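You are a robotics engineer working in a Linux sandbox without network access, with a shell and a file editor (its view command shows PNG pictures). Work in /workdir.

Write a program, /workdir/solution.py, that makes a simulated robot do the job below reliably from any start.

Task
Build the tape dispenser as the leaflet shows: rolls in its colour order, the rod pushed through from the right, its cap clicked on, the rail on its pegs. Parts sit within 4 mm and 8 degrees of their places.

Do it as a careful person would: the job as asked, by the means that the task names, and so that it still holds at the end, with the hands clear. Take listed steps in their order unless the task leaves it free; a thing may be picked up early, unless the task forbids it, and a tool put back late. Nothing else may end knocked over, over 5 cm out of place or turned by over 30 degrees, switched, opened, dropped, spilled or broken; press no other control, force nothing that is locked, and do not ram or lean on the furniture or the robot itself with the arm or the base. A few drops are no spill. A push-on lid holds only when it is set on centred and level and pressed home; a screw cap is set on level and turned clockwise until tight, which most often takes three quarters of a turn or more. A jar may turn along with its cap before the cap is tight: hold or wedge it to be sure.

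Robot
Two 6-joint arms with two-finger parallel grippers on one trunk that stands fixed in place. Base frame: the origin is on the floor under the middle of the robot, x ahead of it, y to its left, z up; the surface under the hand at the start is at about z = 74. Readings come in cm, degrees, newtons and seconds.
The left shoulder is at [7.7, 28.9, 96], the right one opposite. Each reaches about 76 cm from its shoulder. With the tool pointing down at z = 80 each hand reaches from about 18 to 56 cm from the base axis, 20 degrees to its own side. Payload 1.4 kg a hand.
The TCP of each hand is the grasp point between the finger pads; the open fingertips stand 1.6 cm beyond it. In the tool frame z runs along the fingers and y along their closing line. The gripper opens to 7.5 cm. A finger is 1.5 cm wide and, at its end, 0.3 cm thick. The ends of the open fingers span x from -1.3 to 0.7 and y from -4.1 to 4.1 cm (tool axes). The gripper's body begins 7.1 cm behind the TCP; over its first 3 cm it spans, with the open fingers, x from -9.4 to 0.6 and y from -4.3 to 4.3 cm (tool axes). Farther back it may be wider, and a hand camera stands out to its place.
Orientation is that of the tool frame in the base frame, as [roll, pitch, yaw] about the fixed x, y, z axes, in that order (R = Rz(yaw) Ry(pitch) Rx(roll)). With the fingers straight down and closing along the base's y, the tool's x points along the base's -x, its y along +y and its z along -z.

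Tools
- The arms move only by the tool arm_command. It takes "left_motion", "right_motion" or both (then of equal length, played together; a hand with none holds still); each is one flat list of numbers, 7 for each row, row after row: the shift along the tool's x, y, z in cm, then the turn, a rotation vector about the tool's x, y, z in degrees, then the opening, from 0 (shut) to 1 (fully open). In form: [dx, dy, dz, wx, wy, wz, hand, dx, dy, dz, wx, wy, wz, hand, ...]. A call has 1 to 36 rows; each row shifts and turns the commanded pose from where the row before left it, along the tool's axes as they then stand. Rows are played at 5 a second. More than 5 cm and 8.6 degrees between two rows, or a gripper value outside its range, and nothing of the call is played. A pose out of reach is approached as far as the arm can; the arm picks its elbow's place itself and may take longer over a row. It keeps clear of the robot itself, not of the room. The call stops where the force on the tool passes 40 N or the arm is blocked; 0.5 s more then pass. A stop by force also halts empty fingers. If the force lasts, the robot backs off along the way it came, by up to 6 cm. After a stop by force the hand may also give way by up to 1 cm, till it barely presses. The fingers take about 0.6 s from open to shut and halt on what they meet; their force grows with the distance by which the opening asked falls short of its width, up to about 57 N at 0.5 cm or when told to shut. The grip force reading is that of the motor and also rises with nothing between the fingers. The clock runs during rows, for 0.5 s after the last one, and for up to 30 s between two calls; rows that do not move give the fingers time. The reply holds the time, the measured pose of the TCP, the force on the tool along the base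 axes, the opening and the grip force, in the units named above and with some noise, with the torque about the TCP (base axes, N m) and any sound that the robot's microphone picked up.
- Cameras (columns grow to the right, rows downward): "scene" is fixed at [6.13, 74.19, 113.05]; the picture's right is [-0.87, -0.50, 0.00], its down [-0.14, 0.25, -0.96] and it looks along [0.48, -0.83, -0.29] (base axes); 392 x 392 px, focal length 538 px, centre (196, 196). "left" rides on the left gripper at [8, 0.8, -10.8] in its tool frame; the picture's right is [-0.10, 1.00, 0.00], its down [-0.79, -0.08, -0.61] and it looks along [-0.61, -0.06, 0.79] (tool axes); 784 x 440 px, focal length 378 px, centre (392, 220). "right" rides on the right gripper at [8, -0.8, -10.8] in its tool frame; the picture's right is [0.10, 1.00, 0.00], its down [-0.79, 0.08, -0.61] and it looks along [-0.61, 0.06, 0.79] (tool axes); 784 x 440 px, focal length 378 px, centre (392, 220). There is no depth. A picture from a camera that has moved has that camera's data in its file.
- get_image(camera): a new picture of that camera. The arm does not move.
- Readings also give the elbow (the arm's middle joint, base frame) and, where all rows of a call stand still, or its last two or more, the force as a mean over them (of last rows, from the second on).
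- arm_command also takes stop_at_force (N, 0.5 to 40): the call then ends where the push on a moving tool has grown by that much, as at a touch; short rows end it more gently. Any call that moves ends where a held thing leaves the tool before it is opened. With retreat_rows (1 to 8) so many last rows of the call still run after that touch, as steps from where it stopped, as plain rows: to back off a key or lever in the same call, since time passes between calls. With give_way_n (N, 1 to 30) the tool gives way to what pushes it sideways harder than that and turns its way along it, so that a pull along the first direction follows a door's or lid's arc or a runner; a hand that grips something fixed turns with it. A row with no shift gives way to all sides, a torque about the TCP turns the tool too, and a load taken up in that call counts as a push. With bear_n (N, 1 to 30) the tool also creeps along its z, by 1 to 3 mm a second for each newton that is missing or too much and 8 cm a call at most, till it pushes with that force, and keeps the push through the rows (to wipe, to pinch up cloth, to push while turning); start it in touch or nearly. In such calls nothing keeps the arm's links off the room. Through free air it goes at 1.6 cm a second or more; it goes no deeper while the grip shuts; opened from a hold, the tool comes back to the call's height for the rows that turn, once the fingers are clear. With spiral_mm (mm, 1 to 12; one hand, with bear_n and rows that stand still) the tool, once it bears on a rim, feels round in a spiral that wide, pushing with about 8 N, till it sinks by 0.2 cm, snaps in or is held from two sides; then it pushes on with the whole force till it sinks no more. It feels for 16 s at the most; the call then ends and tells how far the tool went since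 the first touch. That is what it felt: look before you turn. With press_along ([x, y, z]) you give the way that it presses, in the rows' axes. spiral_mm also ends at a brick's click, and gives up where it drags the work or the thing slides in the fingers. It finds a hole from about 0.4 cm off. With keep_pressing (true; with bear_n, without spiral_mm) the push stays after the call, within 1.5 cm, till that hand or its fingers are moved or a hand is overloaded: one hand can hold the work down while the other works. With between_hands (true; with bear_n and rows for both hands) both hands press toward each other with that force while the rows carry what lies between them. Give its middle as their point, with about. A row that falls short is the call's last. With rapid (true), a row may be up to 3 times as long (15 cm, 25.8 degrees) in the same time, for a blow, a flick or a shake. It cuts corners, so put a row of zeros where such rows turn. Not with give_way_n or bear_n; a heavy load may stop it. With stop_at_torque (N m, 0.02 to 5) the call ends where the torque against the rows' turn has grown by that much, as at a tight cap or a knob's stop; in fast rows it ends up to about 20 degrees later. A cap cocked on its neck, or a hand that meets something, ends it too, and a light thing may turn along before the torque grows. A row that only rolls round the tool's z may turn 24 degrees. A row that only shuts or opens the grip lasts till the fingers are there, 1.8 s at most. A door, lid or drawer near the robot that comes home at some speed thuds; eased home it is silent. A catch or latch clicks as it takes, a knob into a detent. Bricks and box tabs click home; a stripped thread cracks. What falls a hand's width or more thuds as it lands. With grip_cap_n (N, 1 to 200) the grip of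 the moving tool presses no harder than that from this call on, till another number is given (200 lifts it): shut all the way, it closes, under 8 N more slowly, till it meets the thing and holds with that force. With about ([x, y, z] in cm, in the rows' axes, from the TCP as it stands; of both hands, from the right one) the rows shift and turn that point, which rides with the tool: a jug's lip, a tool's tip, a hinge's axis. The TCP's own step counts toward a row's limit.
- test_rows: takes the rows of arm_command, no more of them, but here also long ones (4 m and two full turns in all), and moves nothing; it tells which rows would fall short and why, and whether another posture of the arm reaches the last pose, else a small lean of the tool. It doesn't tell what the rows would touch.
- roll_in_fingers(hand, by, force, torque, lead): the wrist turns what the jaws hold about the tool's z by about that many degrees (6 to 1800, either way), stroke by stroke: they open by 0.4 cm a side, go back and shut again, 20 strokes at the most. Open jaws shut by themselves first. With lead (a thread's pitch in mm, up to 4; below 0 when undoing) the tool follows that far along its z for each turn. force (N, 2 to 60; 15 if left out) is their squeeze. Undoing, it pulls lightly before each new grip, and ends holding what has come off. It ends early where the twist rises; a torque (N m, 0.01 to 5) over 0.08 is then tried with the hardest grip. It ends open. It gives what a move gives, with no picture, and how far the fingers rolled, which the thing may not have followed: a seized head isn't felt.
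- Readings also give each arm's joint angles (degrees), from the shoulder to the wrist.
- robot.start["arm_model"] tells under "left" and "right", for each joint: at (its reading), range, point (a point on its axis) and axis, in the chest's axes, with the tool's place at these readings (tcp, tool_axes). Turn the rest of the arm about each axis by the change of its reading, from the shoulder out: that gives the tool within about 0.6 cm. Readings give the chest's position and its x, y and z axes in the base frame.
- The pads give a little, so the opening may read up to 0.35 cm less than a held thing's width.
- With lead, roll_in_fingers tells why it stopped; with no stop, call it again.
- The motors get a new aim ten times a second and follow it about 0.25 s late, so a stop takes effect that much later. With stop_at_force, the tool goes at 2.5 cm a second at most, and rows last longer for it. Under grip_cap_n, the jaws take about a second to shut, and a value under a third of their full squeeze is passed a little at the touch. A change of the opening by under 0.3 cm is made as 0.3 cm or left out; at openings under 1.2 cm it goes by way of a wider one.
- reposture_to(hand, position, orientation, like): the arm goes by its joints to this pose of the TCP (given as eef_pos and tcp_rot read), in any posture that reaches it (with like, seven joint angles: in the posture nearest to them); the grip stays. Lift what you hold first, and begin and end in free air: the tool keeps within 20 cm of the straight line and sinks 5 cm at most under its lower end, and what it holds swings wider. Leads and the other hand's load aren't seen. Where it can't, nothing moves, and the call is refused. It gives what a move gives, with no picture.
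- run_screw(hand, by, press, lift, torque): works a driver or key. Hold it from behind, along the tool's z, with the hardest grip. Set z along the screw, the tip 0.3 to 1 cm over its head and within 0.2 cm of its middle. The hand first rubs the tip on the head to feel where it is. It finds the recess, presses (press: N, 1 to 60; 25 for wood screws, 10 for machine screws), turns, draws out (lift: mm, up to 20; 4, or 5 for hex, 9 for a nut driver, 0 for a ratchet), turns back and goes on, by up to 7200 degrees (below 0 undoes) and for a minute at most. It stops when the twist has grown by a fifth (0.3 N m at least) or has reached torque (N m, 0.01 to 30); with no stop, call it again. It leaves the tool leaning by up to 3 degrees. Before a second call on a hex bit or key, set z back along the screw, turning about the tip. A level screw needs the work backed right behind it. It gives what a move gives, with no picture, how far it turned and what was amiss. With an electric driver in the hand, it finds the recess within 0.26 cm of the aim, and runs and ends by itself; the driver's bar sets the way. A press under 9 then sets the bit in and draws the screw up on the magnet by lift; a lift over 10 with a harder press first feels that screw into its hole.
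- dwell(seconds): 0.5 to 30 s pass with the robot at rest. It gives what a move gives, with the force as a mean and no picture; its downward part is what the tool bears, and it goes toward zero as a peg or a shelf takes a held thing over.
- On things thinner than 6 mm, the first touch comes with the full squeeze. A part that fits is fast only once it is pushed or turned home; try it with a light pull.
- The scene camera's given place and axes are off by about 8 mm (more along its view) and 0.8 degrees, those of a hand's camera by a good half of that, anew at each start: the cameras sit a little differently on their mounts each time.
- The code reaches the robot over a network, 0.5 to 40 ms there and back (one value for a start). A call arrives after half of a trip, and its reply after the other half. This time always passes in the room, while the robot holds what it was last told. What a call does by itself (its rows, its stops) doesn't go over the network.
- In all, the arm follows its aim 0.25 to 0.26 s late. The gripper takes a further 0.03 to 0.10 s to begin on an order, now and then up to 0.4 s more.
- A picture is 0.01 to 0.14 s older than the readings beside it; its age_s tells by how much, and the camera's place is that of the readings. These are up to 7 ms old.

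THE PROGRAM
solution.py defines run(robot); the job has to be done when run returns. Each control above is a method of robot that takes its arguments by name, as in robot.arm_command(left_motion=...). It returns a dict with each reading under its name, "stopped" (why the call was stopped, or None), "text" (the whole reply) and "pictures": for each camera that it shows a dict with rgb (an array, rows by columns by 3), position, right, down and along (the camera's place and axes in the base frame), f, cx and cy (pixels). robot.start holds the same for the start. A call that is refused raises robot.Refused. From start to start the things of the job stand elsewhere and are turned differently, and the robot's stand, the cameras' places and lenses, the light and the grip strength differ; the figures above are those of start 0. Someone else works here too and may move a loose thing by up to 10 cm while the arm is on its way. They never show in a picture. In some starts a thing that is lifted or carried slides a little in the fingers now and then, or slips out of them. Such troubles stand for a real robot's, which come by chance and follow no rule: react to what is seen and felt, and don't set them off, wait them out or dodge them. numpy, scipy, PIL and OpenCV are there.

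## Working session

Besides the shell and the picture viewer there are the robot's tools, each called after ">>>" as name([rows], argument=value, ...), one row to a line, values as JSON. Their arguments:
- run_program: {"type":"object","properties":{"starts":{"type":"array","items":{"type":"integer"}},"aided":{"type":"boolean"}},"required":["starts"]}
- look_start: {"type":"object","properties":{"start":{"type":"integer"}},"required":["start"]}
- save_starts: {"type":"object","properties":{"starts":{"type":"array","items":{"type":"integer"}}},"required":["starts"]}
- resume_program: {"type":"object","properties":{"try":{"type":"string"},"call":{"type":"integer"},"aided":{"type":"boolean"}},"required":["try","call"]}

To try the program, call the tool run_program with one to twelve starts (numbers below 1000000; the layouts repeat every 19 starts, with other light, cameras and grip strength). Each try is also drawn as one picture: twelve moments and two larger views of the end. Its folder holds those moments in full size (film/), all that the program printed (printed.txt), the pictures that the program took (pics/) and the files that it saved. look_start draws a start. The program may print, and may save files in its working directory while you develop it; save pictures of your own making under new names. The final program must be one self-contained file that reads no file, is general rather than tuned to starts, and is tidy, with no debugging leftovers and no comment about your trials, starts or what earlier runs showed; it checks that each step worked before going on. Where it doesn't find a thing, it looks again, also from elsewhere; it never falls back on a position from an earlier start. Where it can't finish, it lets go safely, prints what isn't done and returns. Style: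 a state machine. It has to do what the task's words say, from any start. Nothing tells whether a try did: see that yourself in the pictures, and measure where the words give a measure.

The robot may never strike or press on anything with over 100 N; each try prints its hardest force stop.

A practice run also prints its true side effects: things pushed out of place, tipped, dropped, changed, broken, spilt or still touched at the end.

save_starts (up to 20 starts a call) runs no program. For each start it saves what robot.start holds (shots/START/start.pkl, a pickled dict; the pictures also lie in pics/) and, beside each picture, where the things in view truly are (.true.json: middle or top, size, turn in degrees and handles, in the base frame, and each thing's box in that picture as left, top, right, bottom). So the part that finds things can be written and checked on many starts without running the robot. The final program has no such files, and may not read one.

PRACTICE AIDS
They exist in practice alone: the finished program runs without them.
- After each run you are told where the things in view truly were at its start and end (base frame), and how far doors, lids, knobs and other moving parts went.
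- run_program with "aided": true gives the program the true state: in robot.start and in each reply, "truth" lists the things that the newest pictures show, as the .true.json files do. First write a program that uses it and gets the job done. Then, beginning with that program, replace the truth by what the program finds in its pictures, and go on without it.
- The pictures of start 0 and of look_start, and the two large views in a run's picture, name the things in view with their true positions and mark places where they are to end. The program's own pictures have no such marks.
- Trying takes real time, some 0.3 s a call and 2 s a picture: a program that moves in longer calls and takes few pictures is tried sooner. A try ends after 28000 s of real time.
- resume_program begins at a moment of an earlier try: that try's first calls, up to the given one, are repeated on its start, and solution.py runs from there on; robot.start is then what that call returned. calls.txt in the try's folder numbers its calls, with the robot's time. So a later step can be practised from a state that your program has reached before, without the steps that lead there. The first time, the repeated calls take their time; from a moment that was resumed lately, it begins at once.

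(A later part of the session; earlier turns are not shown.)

>>> run_program(starts=[112,113,114,115,116,117,118,119,120,121,122,123])

```text
start 112: the program ran to its end; ended at 1151 s after 680 calls; force stops 0; side effects: none; picture: runs/082_start112/film.png
truly, at the start (base frame, cm): dispenser base middle [43.2, -5.8, 76.8], turned 71.0 degrees; divider middle [45.6, 29.0, 78.5], turned -89.0 degrees; divider middle [45.7, 25.0, 78.5], turned -89.0 degrees; divider middle [45.7, 21.0, 78.5], turned -89.0 degrees; divider middle [45.8, 17.0, 78.5], turned -89.0 degrees; divider middle [45.8, 13.0, 78.5], turned -89.0 degrees; divider middle [45.9, 9.0, 78.5], turned -89.0 degrees; washi tape middle [32.9, -36.8, 77.2], turned -179.0 degrees; washi tape middle [33.0, -48.0, 77.2], turned -179.0 degrees; washi tape middle [32.8, -25.6, 77.2], turned -179.0 degrees; washi tape middle [33.0, -42.4, 77.2], turned -179.0 degrees; washi tape middle [32.8, -31.2, 77.2], turned -179.0 degrees; dispenser rod middle [50.9, -36.1, 76.2], turned -93.0 degrees; front rail middle [31.7, -11.7, 76.3], turned -93.0 degrees; end cap middle [32.8, 12.9, 76.2], turned -89.0 degrees; blue project board middle [38.1, -9.6, 75.1], turned -89.0 degrees
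truly, at the end (base frame, cm): dispenser base middle [31.7, 0.0, 76.8], turned -94.0 degrees; divider middle [33.6, 8.5, 80.0], turned -94.0 degrees; divider middle [33.3, 5.1, 80.0], turned -94.0 degrees; divider middle [33.1, 1.7, 80.0], turned -94.0 degrees; divider middle [32.9, -1.8, 80.0], turned -94.0 degrees; divider middle [32.6, -5.1, 80.0], turned -94.0 degrees; divider middle [32.4, -8.5, 80.0], turned -93.0 degrees; washi tape middle [33.4, 6.8, 79.8], turned 176.0 degrees; washi tape middle [33.2, 3.4, 79.8], turned 176.0 degrees; washi tape middle [32.9, 0.0, 79.8], turned 176.0 degrees; washi tape middle [32.7, -3.3, 79.8], turned -4.0 degrees; washi tape middle [32.5, -6.8, 79.8], turned 176.0 degrees; dispenser rod middle [33.1, -0.3, 79.8], turned -4.0 degrees; front rail middle [28.2, 0.2, 79.0], turned -94.0 degrees; end cap middle [33.7, 9.9, 79.8], turned -4.0 degrees; blue project board middle [38.1, -9.5, 75.1], turned -89.0 degrees
place_base: the base is not where it was
The dispenser is built.

start 113: the program ran to its end; ended at 938 s after 570 calls; force stops 0; side effects: none; picture: runs/082_start113/film.png
truly, at the start (base frame, cm): dispenser base middle [43.8, -12.8, 76.8], turned -91.0 degrees; divider middle [41.0, 29.1, 78.5], turned -91.0 degrees; divider middle [41.0, 25.1, 78.5], turned -91.0 degrees; divider middle [41.0, 21.1, 78.5], turned -91.0 degrees; divider middle [40.9, 17.1, 78.5], turned -91.0 degrees; divider middle [40.9, 13.1, 78.5], turned -91.0 degrees; divider middle [40.8, 9.1, 78.5], turned -91.0 degrees; washi tape middle [26.9, -36.5, 77.2], turned 175.0 degrees; washi tape middle [26.8, -47.7, 77.2], turned 175.0 degrees; washi tape middle [27.0, -25.3, 77.2], turned 175.0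 degrees; washi tape middle [26.9, -42.1, 77.2], turned 175.0 degrees; washi tape middle [27.0, -30.9, 77.2], turned 175.0 degrees; dispenser rod middle [44.9, -36.1, 76.2], turned -98.0 degrees; front rail middle [21.9, -6.3, 76.3], turned 102.0 degrees; end cap middle [27.9, 13.2, 76.2], turned -91.0 degrees; blue project board middle [32.7, -9.3, 75.1], turned -91.0 degrees
truly, at the end (base frame, cm): dispenser base middle [29.4, -0.5, 76.8], turned -96.0 degrees; divider middle [31.4, 7.8, 80.0], turned -96.0 degrees; divider middle [31.1, 4.5, 80.0], turned -95.0 degrees; divider middle [30.8, 1.1, 80.0], turned -96.0 degrees; divider middle [30.5, -2.3, 80.0], turned -95.0 degrees; divider middle [30.1, -5.7, 80.0], turned -96.0 degrees; divider middle [29.8, -9.1, 80.0], turned -95.0 degrees; washi tape middle [31.2, 6.3, 79.8], turned 174.0 degrees; washi tape middle [30.9, 2.9, 79.8], turned 174.0 degrees; washi tape middle [30.6, -0.4, 79.8], turned -6.0 degrees; washi tape middle [30.3, -3.8, 79.8], turned -6.0 degrees; washi tape middle [30.0, -7.2, 79.8], turned -6.0 degrees; dispenser rod middle [30.7, -1.0, 79.8], turned -5.0 degrees; front rail middle [25.8, -0.1, 79.0], turned 84.0 degrees; end cap middle [31.7, 9.2, 79.8], turned -5.0 degrees; blue project board middle [32.7, -9.2, 75.1], turned -91.0 degrees
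The dispenser is built.

start 114: the program ran to its end; ended at 904 s after 545 calls; force stops 0; side effects: none; picture: runs/082_start114/film.png
truly, at the start (base frame, cm): dispenser base middle [50.5, 1.6, 76.8], turned -95.0 degrees; divider middle [48.8, 33.8, 78.5], turned -89.0 degrees; divider middle [48.9, 29.8, 78.5], turned -89.0 degrees; divider middle [48.9, 25.8, 78.5], turned -89.0 degrees; divider middle [49.0, 21.8, 78.5], turned -89.0 degrees; divider middle [49.0, 17.8, 78.5], turned -89.0 degrees; divider middle [49.0, 13.8, 78.5], turned -89.0 degrees; washi tape middle [36.0, -32.1, 77.2], turned -176.0 degrees; washi tape middle [36.1, -43.3, 77.2], turned -176.0 degrees; washi tape middle [35.9, -20.9, 77.2], turned -176.0 degrees; washi tape middle [36.0, -37.7, 77.2], turned -176.0 degrees; washi tape middle [35.9, -26.5, 77.2], turned -176.0 degrees; dispenser rod middle [54.0, -31.4, 76.2], turned -96.0 degrees; front rail middle [37.8, 2.1, 76.3], turned 106.0 degrees; end cap middle [36.0, 17.6, 76.2], turned -89.0 degrees; blue project board middle [41.2, -4.8, 75.1], turned -89.0 degrees
truly, at the end (base frame, cm): dispenser base middle [32.0, 2.0, 76.8], turned -94.0 degrees; divider middle [34.0, 10.3, 80.0], turned 86.0 degrees; divider middle [33.7, 7.0, 80.0], turned -94.0 degrees; divider middle [33.4, 3.6, 80.0], turned -94.0 degrees; divider middle [33.2, 0.2, 80.0], turned -94.0 degrees; divider middle [32.9, -3.2, 80.0], turned -94.0 degrees; divider middle [32.6, -6.6, 80.0], turned -94.0 degrees; washi tape middle [33.8, 8.7, 79.8], turned -4.0 degrees; washi tape middle [33.5, 5.4, 79.8], turned -4.0 degrees; washi tape middle [33.3, 1.9, 79.8], turned 176.0 degrees; washi tape middle [33.0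, -1.4, 79.8], turned 176.0 degrees; washi tape middle [32.7, -4.9, 79.8], turned -4.0 degrees; dispenser rod middle [33.3, 1.4, 79.8], turned -4.0 degrees; front rail middle [28.4, 2.2, 79.0], turned -95.0 degrees; end cap middle [34.1, 11.6, 79.8], turned -4.0 degrees; blue project board middle [41.2, -4.7, 75.1], turned -89.0 degrees
The dispenser is built.

start 115: the program ran to its end; ended at 1008 s after 422 calls; force stops 0; side effects: none; picture: runs/082_start115/film.png
truly, at the start (base frame, cm): dispenser base middle [38.3, -3.0, 76.8], turned 150.0 degrees; divider middle [40.3, 35.0, 78.5], turned -91.0 degrees; divider middle [40.3, 31.0, 78.5], turned -91.0 degrees; divider middle [40.2, 27.0, 78.5], turned -91.0 degrees; divider middle [40.2, 23.0, 78.5], turned -91.0 degrees; divider middle [40.1, 19.0, 78.5], turned -91.0 degrees; divider middle [40.1, 15.0, 78.5], turned -91.0 degrees; washi tape middle [25.9, -30.5, 77.2], turned 178.0 degrees; washi tape middle [25.8, -41.7, 77.2], turned 178.0 degrees; washi tape middle [26.1, -19.3, 77.2], turned 178.0 degrees; washi tape middle [25.9, -36.1, 77.2], turned 178.0 degrees; washi tape middle [26.0, -24.9, 77.2], turned 178.0 degrees; dispenser rod middle [43.9, -30.3, 76.2], turned -95.0 degrees; front rail middle [23.3, -1.8, 76.3], turned -91.0 degrees; end cap middle [27.1, 19.2, 76.2], turned -91.0 degrees; blue project board middle [31.8, -3.4, 75.1], turned -91.0 degrees
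truly, at the end (base frame, cm): dispenser base middle [33.2, 1.4, 76.8], turned -95.0 degrees; divider middle [35.2, 9.8, 80.0], turned 85.0 degrees; divider middle [34.8, 6.5, 80.0], turned -95.0 degrees; divider middle [34.5, 2.8, 80.0], turned -95.0 degrees; divider middle [34.2, -0.6, 80.0], turned -95.0 degrees; divider middle [33.8, -4.0, 80.0], turned -95.0 degrees; divider middle [33.6, -7.4, 80.0], turned -95.0 degrees; washi tape middle [55.4, 18.4, 75.2], turned -34.0 degrees; washi tape middle [33.7, -5.7, 79.8], turned -5.0 degrees; dispenser rod middle [43.9, -30.3, 76.2], turned -104.0 degrees; front rail middle [23.3, -1.8, 76.3], turned -91.0 degrees; end cap middle [27.1, 19.2, 76.2], turned -91.0 degrees; tape dispenser leaflet middle [64.4, -7.0, 87.3], turned -83.0 degrees; blue project board middle [31.8, -3.4, 75.1], turned -91.0 degrees; folded teal t-shirt middle [49.5, -63.2, 77.1], turned -89.0 degrees; folded teal t-shirt middle [49.8, -62.8, 75.0], turned -91.0 degrees
set_roll: the right arm was stopped on its way: stopped in row 28 (right hand): the held thing left the tool; the commanded pose is now the measured one
set_roll: the pink roll is not where it was
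set_roll: the pink roll is not where it was
set_roll: the pink roll is not where it was
set_roll: the pink roll is not where it was
set_roll: the pink roll is not where it was
set_roll: the pink roll is not where it was
Not done: the pink roll is not built in; the rod is not built in; the cap is not built in; the rail is not built in; the rod is not home; the cap is not clicked on.

start 116: the program ran to its end; ended at 1158 s after 630 calls; force stops 0; side effects: none; picture: runs/082_start116/film.png
truly, at the start (base frame, cm): dispenser base middle [42.5, 16.4, 76.8], turned -110.0 degrees; divider middle [40.0, 52.1, 78.5], turned -90.0 degrees; divider middle [40.0, 48.1, 78.5], turned -90.0 degrees; divider middle [40.0, 44.1, 78.5], turned -90.0 degrees; divider middle [40.0, 40.1, 78.5], turned -90.0 degrees; divider middle [40.0, 36.1, 78.5], turned -90.0 degrees; divider middle [40.0, 32.1, 78.5], turned -90.0 degrees; washi tape middle [26.4, -13.6, 77.2], turned -180.0 degrees; washi tape middle [26.4, -24.8, 77.2], turned -180.0 degrees; washi tape middle [26.4, -2.4, 77.2], turned -180.0 degrees; washi tape middle [26.4, -19.2, 77.2], turned -180.0 degrees; washi tape middle [26.4, -8.0, 77.2], turned -180.0 degrees; dispenser rod middle [44.4, -13.2, 76.2], turned -98.0 degrees; front rail middle [26.1, 11.8, 76.3], turned 60.0 degrees; end cap middle [27.0, 36.1, 76.2], turned -90.0 degrees; blue project board middle [32.0, 13.6, 75.1], turned -90.0 degrees
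truly, at the end (base frame, cm): dispenser base middle [36.7, 2.7, 76.8], turned -95.0 degrees; divider middle [38.6, 11.1, 80.0], turned 85.0 degrees; divider middle [38.3, 7.7, 80.0], turned 85.0 degrees; divider middle [38.1, 4.4, 80.0], turned 85.0 degrees; divider middle [37.8, 0.9, 80.0], turned 85.0 degrees; divider middle [37.5, -2.5, 80.0], turned 85.0 degrees; divider middle [37.2, -5.8, 80.0], turned 86.0 degrees; washi tape middle [38.4, 9.6, 79.8], turned -5.0 degrees; washi tape middle [38.2, 6.1, 79.8], turned -5.0 degrees; washi tape middle [38.0, 2.9, 79.8], turned 175.0 degrees; washi tape middle [37.6, -0.6, 79.8], turned -5.0 degrees; washi tape middle [37.4, -4.0, 79.8], turned -5.0 degrees; dispenser rod middle [38.0, 2.2, 79.8], turned -5.0 degrees; front rail middle [33.1, 3.0, 79.0], turned -95.0 degrees; end cap middle [38.9, 12.4, 79.8], turned 175.0 degrees; folded teal t-shirt middle [49.5, -48.2, 77.1], turned -89.0 degrees
set_cap: the cap is not where it was
The dispenser is built.

start 117: the program ran to its end; ended at 1157 s after 672 calls; force stops 0; side effects: none; picture: runs/082_start117/film.png
truly, at the start (base frame, cm): dispenser base middle [36.9, -11.3, 76.8], turned -90.0 degrees; divider middle [41.7, 36.0, 78.5], turned -90.0 degrees; divider middle [41.6, 32.0, 78.5], turned -90.0 degrees; divider middle [41.6, 28.0, 78.5], turned -90.0 degrees; divider middle [41.6, 24.0, 78.5], turned -90.0 degrees; divider middle [41.6, 20.0, 78.5], turned -90.0 degrees; divider middle [41.5, 16.0, 78.5], turned -90.0 degrees; washi tape middle [27.7, -29.6, 77.2], turned 175.0 degrees; washi tape middle [27.6, -40.8, 77.2], turned 175.0 degrees; washi tape middle [27.8, -18.4, 77.2], turned 175.0 degrees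; washi tape middle [27.7, -35.2, 77.2], turned 175.0 degrees; washi tape middle [27.7, -24.0, 77.2], turned 175.0 degrees; dispenser rod middle [45.7, -29.3, 76.2], turned -92.0 degrees; front rail middle [24.0, 4.9, 76.3], turned -59.0 degrees; end cap middle [28.6, 20.0, 76.2], turned -90.0 degrees; blue project board middle [33.4, -2.5, 75.1], turned -90.0 degrees
truly, at the end (base frame, cm): dispenser base middle [37.8, 2.7, 76.8], turned -95.0 degrees; divider middle [39.7, 11.1, 80.0], turned 85.0 degrees; divider middle [39.4, 7.6, 80.0], turned 85.0 degrees; divider middle [39.1, 4.3, 80.0], turned -95.0 degrees; divider middle [38.9, 0.9, 80.0], turned -95.0 degrees; divider middle [38.6, -2.5, 80.0], turned -95.0 degrees; divider middle [38.2, -5.9, 80.0], turned -95.0 degrees; washi tape middle [39.5, 9.1, 79.8], turned -5.0 degrees; washi tape middle [39.2, 6.1, 79.8], turned 175.0 degrees; washi tape middle [39.0, 2.8, 79.8], turned -5.0 degrees; washi tape middle [38.7, -0.6, 79.8], turned -5.0 degrees; washi tape middle [38.4, -4.0, 79.8], turned -5.0 degrees; dispenser rod middle [39.1, 2.3, 79.8], turned -5.0 degrees; front rail middle [34.1, 2.9, 79.0], turned -95.0 degrees; end cap middle [39.9, 12.5, 79.8], turned -5.0 degrees; folded teal t-shirt middle [49.5, -63.2, 77.1], turned -89.0 degrees
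The dispenser is built.

start 118: the program ran to its end; ended at 1039 s after 610 calls; force stops 0; side effects: none; picture: runs/082_start118/film.png
truly, at the start (base frame, cm): dispenser base middle [53.1, 7.2, 76.8], turned 103.0 degrees; divider middle [49.4, 46.9, 78.5], turned -90.0 degrees; divider middle [49.4, 42.9, 78.5], turned -90.0 degrees; divider middle [49.5, 38.9, 78.5], turned -90.0 degrees; divider middle [49.5, 34.9, 78.5], turned -90.0 degrees; divider middle [49.5, 30.9, 78.5], turned -90.0 degrees; divider middle [49.6, 26.9, 78.5], turned -90.0 degrees; washi tape middle [36.4, -18.9, 77.2], turned 178.0 degrees; washi tape middle [36.5, -30.1, 77.2], turned 178.0 degrees; washi tape middle [36.4, -7.7, 77.2], turned 178.0 degrees; washi tape middle [36.5, -24.5, 77.2], turned 178.0 degrees; washi tape middle [36.4, -13.3, 77.2], turned 178.0 degrees; dispenser rod middle [54.4, -18.3, 76.2], turned -98.0 degrees; front rail middle [35.0, 18.8, 76.3], turned -69.0 degrees; end cap middle [36.5, 30.8, 76.2], turned -90.0 degrees; blue project board middle [41.7, 8.3, 75.1], turned -90.0 degrees
truly, at the end (base frame, cm): dispenser base middle [27.8, 3.6, 76.8], turned -94.0 degrees; divider middle [29.6, 12.0, 80.0], turned 86.0 degrees; divider middle [29.4, 8.6, 80.0], turned 86.0 degrees; divider middle [29.1, 5.2, 80.0], turned 86.0 degrees; divider middle [28.9, 1.8, 80.0], turned 86.0 degrees; divider middle [28.7, -1.6, 80.0], turned -94.0 degrees; divider middle [28.5, -5.0, 80.0], turned -94.0 degrees; washi tape middle [29.4, 10.2, 79.8], turned -4.0 degrees; washi tape middle [29.2, 7.1, 79.8], turned -4.0 degrees; washi tape middle [29.0, 3.7, 79.8], turned -4.0 degrees; washi tape middle [28.8, 0.2,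 79.8], turned -4.0 degrees; washi tape middle [28.6, -3.1, 79.8], turned 176.0 degrees; dispenser rod middle [29.1, 3.2, 79.8], turned -4.0 degrees; front rail middle [24.2, 3.8, 79.0], turned -94.0 degrees; end cap middle [29.8, 13.5, 79.8], turned -4.0 degrees; blue project board middle [41.7, 8.4, 75.1], turned -90.0 degrees
The dispenser is built.

start 119: the program ran to its end; ended at 1070 s after 627 calls; force stops 0; side effects: none; picture: runs/082_start119/film.png
truly, at the start (base frame, cm): dispenser base middle [49.4, 2.8, 76.8], turned -178.0 degrees; divider middle [49.0, 33.1, 78.5], turned -89.0 degrees; divider middle [49.1, 29.1, 78.5], turned -89.0 degrees; divider middle [49.2, 25.1, 78.5], turned -89.0 degrees; divider middle [49.2, 21.1, 78.5], turned -89.0 degrees; divider middle [49.3, 17.1, 78.5], turned -89.0 degrees; divider middle [49.4, 13.1, 78.5], turned -89.0 degrees; washi tape middle [36.8, -32.9, 77.2], turned -175.0 degrees; washi tape middle [37.0, -44.1, 77.2], turned -175.0 degrees; washi tape middle [36.6, -21.7, 77.2], turned -175.0 degrees; washi tape middle [36.9, -38.5, 77.2], turned -175.0 degrees; washi tape middle [36.7, -27.3, 77.2], turned -175.0 degrees; dispenser rod middle [54.8, -32.0, 76.2], turned -94.0 degrees; front rail middle [32.9, -9.7, 76.3], turned -89.0 degrees; end cap middle [36.3, 16.8, 76.2], turned -89.0 degrees; blue project board middle [41.7, -5.6, 75.1], turned -89.0 degrees
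truly, at the end (base frame, cm): dispenser base middle [30.8, 2.6, 76.8], turned -93.0 degrees; divider middle [32.5, 11.0, 80.0], turned 87.0 degrees; divider middle [32.3, 7.6, 80.0], turned -93.0 degrees; divider middle [32.1, 4.2, 80.0], turned -93.0 degrees; divider middle [31.9, 0.9, 80.0], turned -93.0 degrees; divider middle [31.7, -2.5, 80.0], turned -93.0 degrees; divider middle [31.6, -5.9, 80.0], turned -93.0 degrees; washi tape middle [32.3, 9.2, 79.8], turned -3.0 degrees; washi tape middle [32.2, 6.1, 79.8], turned 177.0 degrees; washi tape middle [32.0, 2.8, 79.8], turned -3.0 degrees; washi tape middle [31.8, -0.7, 79.8], turned 177.0 degrees; washi tape middle [31.6, -4.0, 79.8], turned -3.0 degrees; dispenser rod middle [32.1, 2.2, 79.8], turned -3.0 degrees; front rail middle [27.2, 2.8, 79.0], turned -93.0 degrees; end cap middle [32.7, 12.4, 79.8], turned -3.0 degrees; blue project board middle [41.8, -5.5, 75.1], turned -89.0 degrees
The dispenser is built.

start 120: the program ran to its end; ended at 1016 s after 587 calls; force stops 0; side effects: none; picture: runs/082_start120/film.png
truly, at the start (base frame, cm): dispenser base middle [37.6, 14.1, 76.8], turned -144.0 degrees; divider middle [41.4, 46.6, 78.5], turned -90.0 degrees; divider middle [41.3, 42.6, 78.5], turned -90.0 degrees; divider middle [41.3, 38.6, 78.5], turned -90.0 degrees; divider middle [41.3, 34.6, 78.5], turned -90.0 degrees; divider middle [41.2, 30.6, 78.5], turned -90.0 degrees; divider middle [41.2, 26.6, 78.5], turned -90.0 degrees; washi tape middle [27.3, -19.0, 77.2], turned -178.0 degrees; washi tape middle [27.2, -30.2, 77.2], turned -178.0 degrees; washi tape middle [27.4, -7.8, 77.2], turned -178.0 degrees; washi tape middle [27.3, -24.6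, 77.2], turned -178.0 degrees; washi tape middle [27.4, -13.4, 77.2], turned -178.0 degrees; dispenser rod middle [45.3, -18.6, 76.2], turned -93.0 degrees; front rail middle [22.9, 21.2, 76.3], turned -99.0 degrees; end cap middle [28.2, 30.7, 76.2], turned -90.0 degrees; blue project board middle [33.0, 8.2, 75.1], turned -90.0 degrees
truly, at the end (base frame, cm): dispenser base middle [38.4, 1.7, 76.8], turned -95.0 degrees; divider middle [40.3, 10.1, 80.0], turned 85.0 degrees; divider middle [40.0, 6.8, 80.0], turned 85.0 degrees; divider middle [39.7, 3.4, 80.0], turned 85.0 degrees; divider middle [39.5, 0.0, 80.0], turned 85.0 degrees; divider middle [39.2, -3.4, 80.0], turned -95.0 degrees; divider middle [38.9, -6.8, 80.0], turned -95.0 degrees; washi tape middle [40.2, 8.4, 79.8], turned -5.0 degrees; washi tape middle [39.9, 5.2, 79.8], turned -5.0 degrees; washi tape middle [39.6, 1.9, 79.8], turned -5.0 degrees; washi tape middle [39.3, -1.5, 79.8], turned -5.0 degrees; washi tape middle [39.0, -4.9, 79.8], turned -5.0 degrees; dispenser rod middle [39.6, 1.2, 79.8], turned -5.0 degrees; front rail middle [34.8, 2.1, 79.0], turned -95.0 degrees; end cap middle [40.5, 11.4, 79.8], turned -5.0 degrees; folded teal t-shirt middle [49.5, -53.2, 77.1], turned -89.0 degrees
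set_rail: the left arm was stopped on its way: stopped in row 5 (left hand): the held thing left the tool; the commanded pose is now the measured one
The dispenser is built.

start 121: the program ran to its end; ended at 949 s after 572 calls; force stops 0; side effects: none; picture: runs/082_start121/film.png
truly, at the start (base frame, cm): dispenser base middle [38.0, -2.9, 76.8], turned -90.0 degrees; divider middle [40.5, 34.1, 78.5], turned -90.0 degrees; divider middle [40.5, 30.1, 78.5], turned -90.0 degrees; divider middle [40.5, 26.1, 78.5], turned -90.0 degrees; divider middle [40.6, 22.1, 78.5], turned -90.0 degrees; divider middle [40.6, 18.1, 78.5], turned -90.0 degrees; divider middle [40.6, 14.1, 78.5], turned -90.0 degrees; washi tape middle [27.4, -31.7, 77.2], turned -180.0 degrees; washi tape middle [27.4, -42.9, 77.2], turned -180.0 degrees; washi tape middle [27.3, -20.5, 77.2], turned -180.0 degrees; washi tape middle [27.4, -37.3, 77.2], turned -180.0 degrees; washi tape middle [27.3, -26.1, 77.2], turned -180.0 degrees; dispenser rod middle [45.4, -31.1, 76.2], turned -91.0 degrees; front rail middle [29.2, -2.7, 76.3], turned 92.0 degrees; end cap middle [27.6, 18.0, 76.2], turned -90.0 degrees; blue project board middle [32.7, -4.5, 75.1], turned -90.0 degrees
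truly, at the end (base frame, cm): dispenser base middle [30.4, 1.8, 76.8], turned -95.0 degrees; divider middle [32.4, 10.2, 80.0], turned 85.0 degrees; divider middle [32.1, 6.8, 80.0], turned -95.0 degrees; divider middle [31.8, 3.4, 80.0], turned -95.0 degrees; divider middle [31.5, 0.0, 80.0], turned -95.0 degrees; divider middle [31.2, -3.4, 80.0], turned -95.0 degrees; divider middle [30.9, -6.7, 80.0], turned -95.0 degrees; washi tape middle [32.1, 8.4, 79.8], turned -5.0 degrees; washi tape middle [31.9, 5.2, 79.8], turned 175.0 degrees; washi tape middle [31.6, 1.9, 79.8], turned 175.0 degrees; washi tape middle [31.3, -1.5, 79.8], turned 175.0 degrees; washi tape middle [31.0, -4.9, 79.8], turned -5.0 degrees; dispenser rod middle [31.7, 1.3, 79.8], turned -5.0 degrees; front rail middle [26.8, 2.1, 79.0], turned 85.0 degrees; end cap middle [32.6, 11.5, 79.8], turned -5.0 degrees; blue project board middle [32.7, -4.4, 75.1], turned -90.0 degrees
The dispenser is built.

start 122: the program ran to its end; ended at 1062 s after 618 calls; force stops 0; side effects: none; picture: runs/082_start122/film.png
truly, at the start (base frame, cm): dispenser base middle [34.9, 4.6, 76.8], turned 97.0 degrees; divider middle [39.3, 38.8, 78.5], turned -88.0 degrees; divider middle [39.4, 34.8, 78.5], turned -88.0 degrees; divider middle [39.5, 30.8, 78.5], turned -88.0 degrees; divider middle [39.6, 26.8, 78.5], turned -88.0 degrees; divider middle [39.7, 22.8, 78.5], turned -88.0 degrees; divider middle [39.8, 18.8, 78.5], turned -88.0 degrees; washi tape middle [27.5, -27.2, 77.2], turned -177.0 degrees; washi tape middle [27.8, -38.4, 77.2], turned -177.0 degrees; washi tape middle [27.2, -16.0, 77.2], turned -177.0 degrees; washi tape middle [27.7, -32.8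, 77.2], turned -177.0 degrees; washi tape middle [27.4, -21.6, 77.2], turned -177.0 degrees; dispenser rod middle [45.5, -26.2, 76.2], turned -90.0 degrees; front rail middle [21.7, 11.1, 76.3], turned 61.0 degrees; end cap middle [26.7, 22.5, 76.2], turned -88.0 degrees; blue project board middle [32.3, 0.1, 75.1], turned -88.0 degrees
truly, at the end (base frame, cm): dispenser base middle [33.7, 3.1, 76.8], turned -93.0 degrees; divider middle [35.4, 11.5, 80.0], turned 87.0 degrees; divider middle [35.2, 8.1, 80.0], turned 87.0 degrees; divider middle [35.1, 4.8, 80.0], turned -93.0 degrees; divider middle [34.9, 1.3, 80.0], turned -93.0 degrees; divider middle [34.6, -2.0, 80.0], turned -93.0 degrees; divider middle [34.5, -5.5, 80.0], turned -93.0 degrees; washi tape middle [35.3, 9.9, 79.8], turned -3.0 degrees; washi tape middle [35.1, 6.6, 79.8], turned -3.0 degrees; washi tape middle [34.9, 3.3, 79.8], turned -3.0 degrees; washi tape middle [34.7, -0.2, 79.8], turned -3.0 degrees; washi tape middle [34.5, -3.6, 79.8], turned -3.0 degrees; dispenser rod middle [35.0, 2.6, 79.8], turned -4.0 degrees; front rail middle [30.1, 3.3, 79.0], turned 87.0 degrees; end cap middle [35.6, 12.8, 79.8], turned 176.0 degrees; folded teal t-shirt middle [49.6, -63.2, 77.1], turned -89.0 degrees
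The dispenser is built.

start 123: the program ran to its end; ended at 964 s after 572 calls; force stops 0; side effects: none; picture: runs/082_start123/film.png
truly, at the start (base frame, cm): dispenser base middle [44.4, 1.4, 76.8], turned -131.0 degrees; divider middle [45.8, 38.9, 78.5], turned -89.0 degrees; divider middle [45.8, 34.9, 78.5], turned -89.0 degrees; divider middle [45.8, 30.9, 78.5], turned -89.0 degrees; divider middle [45.9, 26.9, 78.5], turned -89.0 degrees; divider middle [45.9, 22.9, 78.5], turned -89.0 degrees; divider middle [46.0, 18.9, 78.5], turned -89.0 degrees; washi tape middle [32.9, -27.0, 77.2], turned -180.0 degrees; washi tape middle [33.1, -38.2, 77.2], turned -180.0 degrees; washi tape middle [32.8, -15.8, 77.2], turned -180.0 degrees; washi tape middle [33.0, -32.6, 77.2], turned -180.0 degrees; washi tape middle [32.9, -21.4, 77.2], turned -180.0 degrees; dispenser rod middle [50.9, -26.3, 76.2], turned -93.0 degrees; front rail middle [27.4, 3.7, 76.3], turned 122.0 degrees; end cap middle [32.9, 22.7, 76.2], turned -89.0 degrees; blue project board middle [38.2, 0.3, 75.1], turned -89.0 degrees
truly, at the end (base frame, cm): dispenser base middle [32.4, 2.6, 76.8], turned -95.0 degrees; divider middle [34.3, 11.0, 80.0], turned 85.0 degrees; divider middle [34.0, 7.5, 80.0], turned 85.0 degrees; divider middle [33.7, 4.2, 80.0], turned 85.0 degrees; divider middle [33.5, 0.8, 80.0], turned -95.0 degrees; divider middle [33.2, -2.6, 80.0], turned -95.0 degrees; divider middle [32.9, -6.0, 80.0], turned -95.0 degrees; washi tape middle [34.1, 9.0, 79.8], turned -5.0 degrees; washi tape middle [33.8, 5.9, 79.8], turned -5.0 degrees; washi tape middle [33.6, 2.7, 79.8], turned 175.0 degrees; washi tape middle [33.3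, -0.7, 79.8], turned -5.0 degrees; washi tape middle [33.0, -4.1, 79.8], turned -5.0 degrees; dispenser rod middle [33.7, 2.2, 79.8], turned -5.0 degrees; front rail middle [28.8, 2.9, 79.0], turned 85.0 degrees; end cap middle [34.5, 12.5, 79.8], turned -5.0 degrees; folded teal t-shirt middle [54.6, -58.2, 77.1], turned -89.0 degrees
The dispenser is built.
```

```bash
cd /workdir && ls && cat lg.sh && ./lg.sh 082_start115 170 | head -150
```

```text
build.py
camstat.py
core.py
dbg.py
dims.py
e1.py
ed1.py
ed10.py
ed11.py
ed12.py
ed13.py
ed2.py
ed3.py
ed4.py
ed5.py
ed6.py
ed7.py
ed8.py
ed9.py
fake.py
fin.py
final_065.py
final_try.py
fit1.py
fl.sh
grid.py
kin.py
kv.py
ld.py
lg.sh
lib0.py
lib1.py
lint.py
meas.py
mont.py
ov.py
p11.py
pics
plot.py
prep.py
prep2.py
r1.py
r2.py
runs
shots
slides.py
solution.py
src
src_bak1
src_bak2
src_bak3
src_bak4
src_bak5
src_bak6
src_bak7
start0
t1.py
t10.py
t11.py
t12.py
t13.py
t14.py
t15.py
t16.py
t17.py
t18.py
t19.py
t2.py
t20.py
t21.py
t22.py
t23.py
t24.py
t25.py
t26.py
t27.py
t28.py
t29.py
t3.py
t30.py
t31.py
t32.py
t33.py
t34.py
t35.py
t36.py
t37.py
t38.py
t39.py
t4.py
t40.py
t41.py
t42.py
t43.py
t44.py
t45.py
t46.py
t47.py
t48.py
t49.py
t5.py
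t50.py
t51.py
t52.py
t53.py
t54.py
t55.py
t56.py
t57.py
t6.py
t60.py
t61.pkl
t61.py
t62.py
t63.py
t64.py
t65.py
t65a.pkl
t65b.pkl
t66.py
t67.py
t68.py
t69.py
t7.py
t70.py
t71.py
t72.py
t73.py
t74.pkl
t74.py
t75.py
t76.py
t77.py
t78.py
t79.py
t8.py
t9.py
v
why.py
x1.py
x10.py
x2.py
x3.py
x4.py
x5.py
x6.py
x7.py
x8.py
x9.py
xboard.py
xbump.py
xdev.py
xdrop.py
xf.py
xland.py
xrail.py
xrec.py
xs.py
xstop.py
#!/bin/bash
# compact log: trims joined on one line
grep -v '^found' /workdir/runs/$1*/log.txt | awk '/^  trim/{printf "t(%s) ",$2;next}{print}' | sed -E 's/  */ /g;s/\[ /[/g;s/(^|[^0-9])0\.([0-9])/\1.\2/g' | cut -c1-${2:-210}
== get_bearings call 0 t .00
look 0 left True [.02 .02 0. ] 3.10
look 1 right True [.02 .02 0. ] 5.40
== survey call 4 t 5.40
look 2 left True [.02 .07 -.03] 15.40
look 3 left True [-.02 .06 .06] 20.00
look 4 left True [-.05 -.06 .06] 24.80
look 5 left True [.02 .02 .04] 29.40
look 6 left True [.01 -.03 -.02] 34.70
look 7 right True [.01 -.03 .05] 41.00
look 8 right True [-0. -.04 .05] 45.60
look 9 right True [0. .03 .02] 50.40
look 10 right True [-.01 .02 -.04] 54.90
look 11 right True [.05 0. -.03] 60.30
== read_leaflet call 28 t 63.00
look 12 right False [.05 0. -.03] 85.00
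leaflet 4.06 ('pink', 'yellow', 'green', 'blue', 'purple')
== place_base call 31 t 88.90
site [1.27 5.15 0. ] .10 1467.78
convey base right .00 .00 4.94 [1.27 5.15 0. ] -5.00 4.80
look 13 right True [-.04 .07 .01] 95.20
relocate base [.01 -0. 0. 0. 0. .17] 1.00 208
slid 104.00 20.50 45.00 67.00 59.50 -4.00 -19.50
at grasp [.06 .03 .04 -.16 .21 -.11]
gripped 4.54 56.90 [.11 .04 -.06 -.2 -.16 -.02]
lifted 4.54 [.02 -.17 -.03 -.28 -.4 -.04] [6.6, 4.2, -7.0]
down [-.16 .11 .05 .24 .29 .09]
look 14 right True [.09 -.07 -.05] 122.50
relocate base [.03 -.27 0. 0. 0. .41] .99 201
slid 97.50 16.50 40.00 61.00 52.50 -9.00 -40.50
== place_base call 51 t 122.50
site [1.27 5.15 0. ] .10 .18
== set_divider call 51 t 122.50
chose divider left .00 .00
look 15 left True [.04 .09 .04] 133.40
relocate divider [-.02 -.03 -.03 -.19 -0. .56] .98 116
at grasp [-.03 -.05 .1 -.01 .2 .2 ]
gripped 5.54 25.40 [-.06 -.05 -.04 -0. .28 .17]
lifted 5.54 [0. -.04 -.16 .08 .19 -.02] [.6, -.3, -3.0]
look 16 left True [.07 .01 -.03] 146.60
hold [-.03 -.14 .23 -.07 -.17 .25] .98 149
track [.01 -.06 -.01] 1.00 92 
poise [.29 0. .79 .23 -0. .79 .29 .07 .87 .23 .06 .87]
t(1.71) t(.10) look 17 left True [.06 .05 -.03] 151.30
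hold [-0. -.03 -.02 .13 .11 -.21] .95 150
track [.01 -0. -.11] .97 77 
poise [.03 .05 -.03 .04 .04 -.03 .03 .03 -.04 .04 .02 -.04]
guided [.02 -.02 .16 -.18 -.06 -.17]
look 18 left True [.05 .02 -.06] 157.80
track [-.02 .03 .17] 1.00 54 
seated divider [.02 .03 .04 -.15 .23 .04] .94 140
== set_divider call 68 t 157.80
chose divider left .00 .00
look 19 left True [0. .07 .06] 162.70
relocate divider [.06 .06 .01 .19 -0. .48] .98 122
at grasp [-.06 0. -0. -.02 -.14 -.01]
gripped 5.54 26.10 [-.19 .02 -.17 .07 .3 .13]
lifted 5.54 [-.02 -.03 -.04 .04 .31 -.1 ] [-.6, .1, -2.8]
look 20 left True [-.04 -.06 .02] 176.00
hold [-.02 -.23 .25 -.45 -.4 -.35] .94 147
track [.01 -.06 .06] .99 91 .0/.00
poise [.13 -.02 .84 .07 -.02 .84 .13 -.04 .93 .07 -.04 .93]
t(1.63) t(1.91) t(.86) look 21 left True [.09 .1 -.02] 183.10
hold [0. .01 .01 -.01 -.06 -.01] .93 147
track [0. .01 -.03] .99 100 .0/.00
poise [.05 .25 -.18 .05 .23 -.18 .05 .26 -.18 .05 .24 -.18]
t(.74) look 22 left True [.01 0. -.01] 185.60
hold [-0. -0. -0. -.05 -.04 .07] .95 147
track [0. .01 -.02] .97 100 .0/.00
poise [-.15 -.09 -.02 -.14 -.1 -.02 -.15 -.08 -.02 -.14 -.09 -.02]
t(1.62) t(1.15) t(1.21) t(.83) look 23 left True [.06 .07 -.02] 195.10
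hold [-0. .01 .01 -.06 -.05 .02] .94 147
track [.01 0. -.08] .99 102 .0/.00
poise [-.11 .04 -.08 -.11 .03 -.08 -.11 .07 -.08 -.11 .05 -.08]
guided [-.08 -.03 .22 -.06 -.11 .07]
look 24 left True [.05 .06 -.04] 201.10
track [-.01 .04 .11] 1.00 71 .3/1.00
seated divider [-.09 -.01 -.02 .48 -.13 -.03] .97 141
== set_divider call 92 t 201.10
chose divider left .00 .00
look 25 left True [-.03 -0. .04] 205.90
relocate divider [.01 .01 -.04 .13 -0. .57] .84 122
at grasp [-.07 -.07 .05 -.22 -.05 .22]
gripped 5.54 25.60 [-.07 -.07 -.02 -.22 .05 .02]
lifted 5.54 [-.01 -.06 .07 -.14 .06 -.01] [.2, -.2, -3.4]
look 26 left True [.01 .01 0. ] 219.10
hold [-.02 -.09 .21 -.37 -.71 -.43] .95 149
track [-0. -.07 .13] 1.00 90 .0/.00 .0/.00
poise [.1 .21 .64 .04 .2 .64 .1 .17 .74 .04 .17 .74]
t(2.14) t(1.15) t(.44) look 27 left True [.05 .11 -0. ] 226.20
hold [.01 0. -0. -.02 .08 -.05] .97 150
track [-.01 0. -.02] 1.00 93 .0/.00 .0/.00
poise [.03 .08 -.07 .03 .08 -.07 .03 .08 -.07 .03 .08 -.07]
guided [.03 .04 .26 .05 -.02 .42]
look 28 left True [-.02 0. -.03] 232.30
track [.02 .02 -.08] 1.00 84 .4/.99 -2.9/.98
seated divider [-.09 -.2 -.03 3.88 -.31 -.03] .95 141
== set_divider call 109 t 232.30
chose divider left .00 .00
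look 29 left True [-.03 -.05 .06] 237.30
relocate divider [-0. -.05 -.03 .23 -0. .11] .93 121
at grasp [-.06 .01 .03 .12 .24 .09]
gripped 5.54 27.90 [-.06 .01 -.02 .12 .15 .04]
lifted 5.54 [-.01 -.02 .03 .02 -.04 .01] [.4, -.6, -2.8]
look 30 left True [-.01 .02 -.02] 250.70
hold [-.02 -.09 .16 .53 -.42 .01] .92 150
track [.01 -.05 .09] .99 93 .0/.00 .0/.00 -3.4/1.00
poise [.03 .22 .51 .01 .15 .51 .03 .22 .55 .01 .15 .55]
t(1.53) t(1.01) t(2.01) t(.93) t(.86) look 31 left True [.02 .08 -.03] 262.40
hold [.01 .06 .02 -.58 .06 .1 ] .94 149
track [-.01 .01 -.02] .99 97 .0/.00 .0/.00 -2.9/1.00
poise [-.05 .06 -.01 -.04 .09 -.01 -.05 .07 -.02 -.04 .1 -.02]
t(1.29) t(.64) look 32 left True [.01 .02 -.02] 267.30
hold [0. -0. -0. -.06 -0. -.04] .96 149
track [-0. -.01 -.01] .99 95 .0/.00 .0/.00 -3.0/1.00
poise [-.07 -.06 -.02 -.07 -.05 -.02 -.07 -.07 -.03 -.07 -.06 -.03]
guided [-.01 -.05 .22 .03 .07 .08]
look 33 left True [-.01 .02 -.04] 273.10
track [-0. .05 -.09] 1.00 113 .2/.99 .8/1.00 -2.5/.95
seated divider [-.09 -.02 -.03 .54 -.13 .1 ] .91 141
== set_divider call 131 t 273.10
chose divider left .00 .00
look 34 left True [-0. -.07 .06] 278.20
relocate divider [-.01 -.04 -.03 .14 -0. .52] .84 122
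at grasp [-.03 -.03 .06 -.08 -.09 -.11]
gripped 5.54 25.80 [-.06 -.03 .01 -.08 -.1 -.2 ]
lifted 5.54 [-.03 -0. .07 -.02 .14 0. ] [-.6, .6, -3.0]
look 35 left True [-.08 -.04 -.01] 291.50
hold [-.01 -.16 .17 -.03 -.04 -.53] .96 150
track [.01 -.05 -.01] .98 94 .0/.00 -.4/1.00 -3.0/.96 .0/.00
poise [-.06 .15 .57 -.05 .12 .57 -.06 .09 .57 -.05 .07 .57]
t(1.03) t(1.72) t(1.22) t(1.12) t(.55) look 36 left True [.03 .06 -.02] 303.10
hold [-.01 .04 .03 -.33 -.22 .31] .93 149
track [.01 -.01 .12] .98 92 .0/.00 -.4/1.00 -2.3/1.00 .0/.00
poise [.11 .07 0. .09 .09 0. .11 .11 .03 .09 .13 .03]
t(1.11) t(.87) look 37 left True [.06 .13 -.02] 307.90
hold [0. .01 .01 -.1 -.05 .17] .94 149
track [-.01 -0. -.05] .99 93 .0/.00 -.1/1.00 -2.7/1.00 .0/.00
poise [-.02 .01 .04 -.02 .01 .04 -.02 .03 .05 -.02 .04 .05]
guided [.03 .03 .25 .11 -.08 .01]
look 38 left True [-0. .04 -.05] 314.00
track [-0. .01 -.06] 1.00 124 .5/1.00 -.4/.97 -3.1/1.00 -3.5/.91
seated divider [-.08 .01 -.03 .23 -.12 -.05] .91 141
== set_divider call 153 t 314.00
chose divider left .00 .00
look 39 left True [.06 -.14 .01] 325.00
relocate divider [-.01 -.04 -.01 .22 0. .22] .80 145
at grasp [-0. -.06 .01 -.19 -.01 0. ]
gripped 5.54 28.20 [-.05 .12 -.15 .41 .18 .19]
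lifted 5.54 [.06 -.02 .06 .01 -.53 -.16] [.6, .3, -2.0]
```

```bash
cd /workdir && ./lg.sh 082_start115 170 | sed -n '150,400p' | awk '/== set_roll/{f=1} f' | tail -120
```

```text
slid 282.50 -40.50 27.50 106.50 126.00 60.00 -41.50
look 71 left True [-.21 .03 -.14] 574.30
look 72 left True [-.09 -.06 0. ] 577.50
look 73 left True [-.08 -.09 .01] 580.00
look 74 left True [-0. .02 0. ] 583.60
look 75 right True [-.06 -.01 -.05] 590.30
look 76 right True [-.01 .07 .01] 593.40
look 77 right True [.01 .04 0. ] 596.10
look 78 right True [.06 -.01 -.09] 599.70
relocate base [-.01 -0. 0. 0. 0. -.01] .92 2775
slid 1168.50 -452.00 -260.00 313.00 81.00 -146.50 -371.50
relocate rod [-.01 -0. .01 .01 -0. .04] .95 1380
slid 617.00 -162.00 -50.00 93.00 63.50 -138.00 -374.00
relocate cap [0. -0. -0. 0. 0. .27] .93 654
relocate rail [0. -0. 0. 0. 0. .01] .92 1286
slid 535.00 -71.00 85.50 225.00 243.50 81.50 -76.00
== set_roll call 289 t 603.40
convey pink roll left 8.90 .67 4.40 [-4.58 18.04 2.2 ] -.00 9.71
look 79 left False [-0. .02 0. ] 623.70
relocate pink roll [-.78 .21 -.1 .65 -.18 -.03] .64 146
TROUBLE set_roll the pink roll is not where it was
== recover call 291 t 623.70
== survey call 292 t 626.30
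look 80 left True [-.12 -.01 -.11] 635.70
look 81 left True [-.1 -.06 .02] 640.30
look 82 left True [-.01 -.11 .09] 644.80
look 83 left True [.07 .05 .04] 649.30
look 84 left True [.04 .01 .01] 654.70
look 85 right True [-.07 .02 -.01] 661.00
look 86 right True [-.06 -.01 .06] 665.50
look 87 right True [.03 .03 .03] 670.30
look 88 right True [-.01 -.01 -.08] 675.00
look 89 right True [.06 -.01 -.01] 680.30
relocate base [.01 0. 0. 0. 0. .03] .92 1461
slid 610.50 -224.50 -127.50 101.00 150.00 -56.00 -175.00
relocate pink roll [-0. 0. 0. -.14 -.19 .01] .70 818
relocate rod [.01 -0. 0. .01 0. -.06] .94 789
slid 343.50 -157.00 -88.00 12.50 19.50 -75.50 -226.50
relocate cap [-0. .01 -0. 0. 0. -.13] .96 434
relocate rail [-0. -.01 0. 0. 0. -.01] .92 674
slid 286.00 -51.50 27.00 108.50 128.50 58.00 -36.50
== set_roll call 315 t 683.00
convey pink roll left 8.91 .67 4.40 [-4.6 18.05 2.2 ] -.00 9.71
look 90 left False [.04 .01 .01] 700.50
relocate pink roll [-.73 .32 -.08 .7 -.36 -.04] .66 146
TROUBLE set_roll the pink roll is not where it was
== recover call 317 t 700.50
== survey call 318 t 703.10
look 91 left True [-.1 -0. -.11] 712.50
look 92 left True [-.08 -.08 .01] 717.00
look 93 left True [-.03 -.08 .09] 721.80
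look 94 left True [.07 .06 .07] 726.30
look 95 left True [.03 -.03 -.01] 731.70
look 96 right True [-.07 0. -.01] 738.00
look 97 right True [-.05 0. .06] 742.50
look 98 right True [.03 .03 .03] 747.30
look 99 right True [-.02 0. -.07] 752.00
look 100 right True [.06 -.03 -0. ] 757.40
relocate base [0. -0. 0. 0. 0. -.02] .92 1461
slid 608.50 -231.00 -132.50 195.50 103.00 -88.00 -187.50
relocate pink roll [-.01 0. -0. -.27 .02 .02] .65 814
relocate rod [-0. 0. 0. .02 -0. .05] .95 796
slid 361.00 -155.00 -87.00 18.00 12.50 -95.50 -233.50
relocate cap [0. -0. 0. 0. 0. -.11] .93 467
relocate rail [0. -0. 0. 0. 0. -0.] .91 675
slid 279.50 -47.00 39.00 109.50 122.50 57.00 -53.50
== set_roll call 341 t 760.10
convey pink roll left 8.90 .67 4.40 [-4.61 18.05 2.2 ] -.00 9.71
look 101 left False [.03 -.03 -.01] 777.20
relocate pink roll [-.78 .44 -.09 .77 .03 -.05] .55 146
TROUBLE set_roll the pink roll is not where it was
== recover call 343 t 777.20
== survey call 344 t 779.90
look 102 left True [-.08 -.03 -.14] 789.30
look 103 left True [-.09 -.03 .03] 793.80
look 104 left True [-.04 -.07 .1 ] 798.30
look 105 left True [.07 .04 .05] 802.90
look 106 left True [.02 .01 .02] 808.30
look 107 right True [-.07 -.03 .01] 814.60
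look 108 right True [-.03 -.04 .07] 819.10
look 109 right True [.03 .03 .03] 823.90
look 110 right True [-0. -0. -.06] 828.60
look 111 right True [.06 -0. -0. ] 833.90
relocate base [-0. -0. 0. 0. 0. .02] .92 1452
slid 614.00 -224.00 -128.50 123.00 112.50 -84.00 -193.50
relocate pink roll [-0. -0. -.01 -.06 -.03 0. ] .69 775
relocate rod [0. -.01 -0. .01 0. -.02] .94 796
slid 347.00 -156.50 -84.50 23.50 8.50 -85.50 -242.00
relocate cap [-0. -0. -0. 0. 0. .25] .96 457
relocate rail [-0. .01 0. 0. 0. -.01] .89 674
slid 264.00 -54.50 13.00 89.00 113.00 35.50 -46.50
== set_roll call 367 t 836.70
convey pink roll left 8.91 .67 4.40 [-4.62 18.06 2.2 ] -.00 9.70
look 112 left False [.02 .01 .02] 853.40
relocate pink roll [-.7 .34 -.09 .72 -.51 -.03] .55 146
TROUBLE set_roll the pink roll is not where it was
== recover call 369 t 853.40
== survey call 370 t 856.00
look 113 left True [-.09 -.03 -.11] 865.40
look 114 left True [-.06 -.05 .04] 870.00
look 115 left True [-.04 -.08 .09] 874.50
look 116 left True [.06 .08 .06] 879.00
look 117 left True [.03 -.01 .02] 884.40
look 118 right True [-.07 .01 .01] 890.70
look 119 right True [-.05 -.02 .03] 895.20
look 120 right True [.05 .02 .04] 900.00
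look 121 right True [.01 -.03 -.06] 904.70
look 122 right True [.07 .01 -.01] 910.00
relocate base [-0. 0. 0. 0. 0. -.01] .90 1457
slid 581.50 -251.00 -156.00 163.00 115.00 -78.50 -188.00
relocate pink roll [.01 -.01 -0. .01 .04 -0. ] .70 789
relocate rod [-0. -0. -0. 0. 0. -.01] .96 795
slid 368.50 -162.00 -85.50 18.50 22.00 -85.00 -227.50
relocate cap [0. 0. -0. 0. 0. .02] .95 451
relocate rail [0. -.01 0. 0. 0. .02] .90 674
slid 270.00 -60.50 15.00 83.50 111.00 41.50 -44.50
== set_roll call 393 t 912.70
convey pink roll left 8.90 .67 4.40 [-4.63 18.06 2.2 ] -.00 9.70
look 123 left False [.03 -.01 .02] 929.60
relocate pink roll [-.78 .42 -.08 .88 -.03 -.05] .62 146
```

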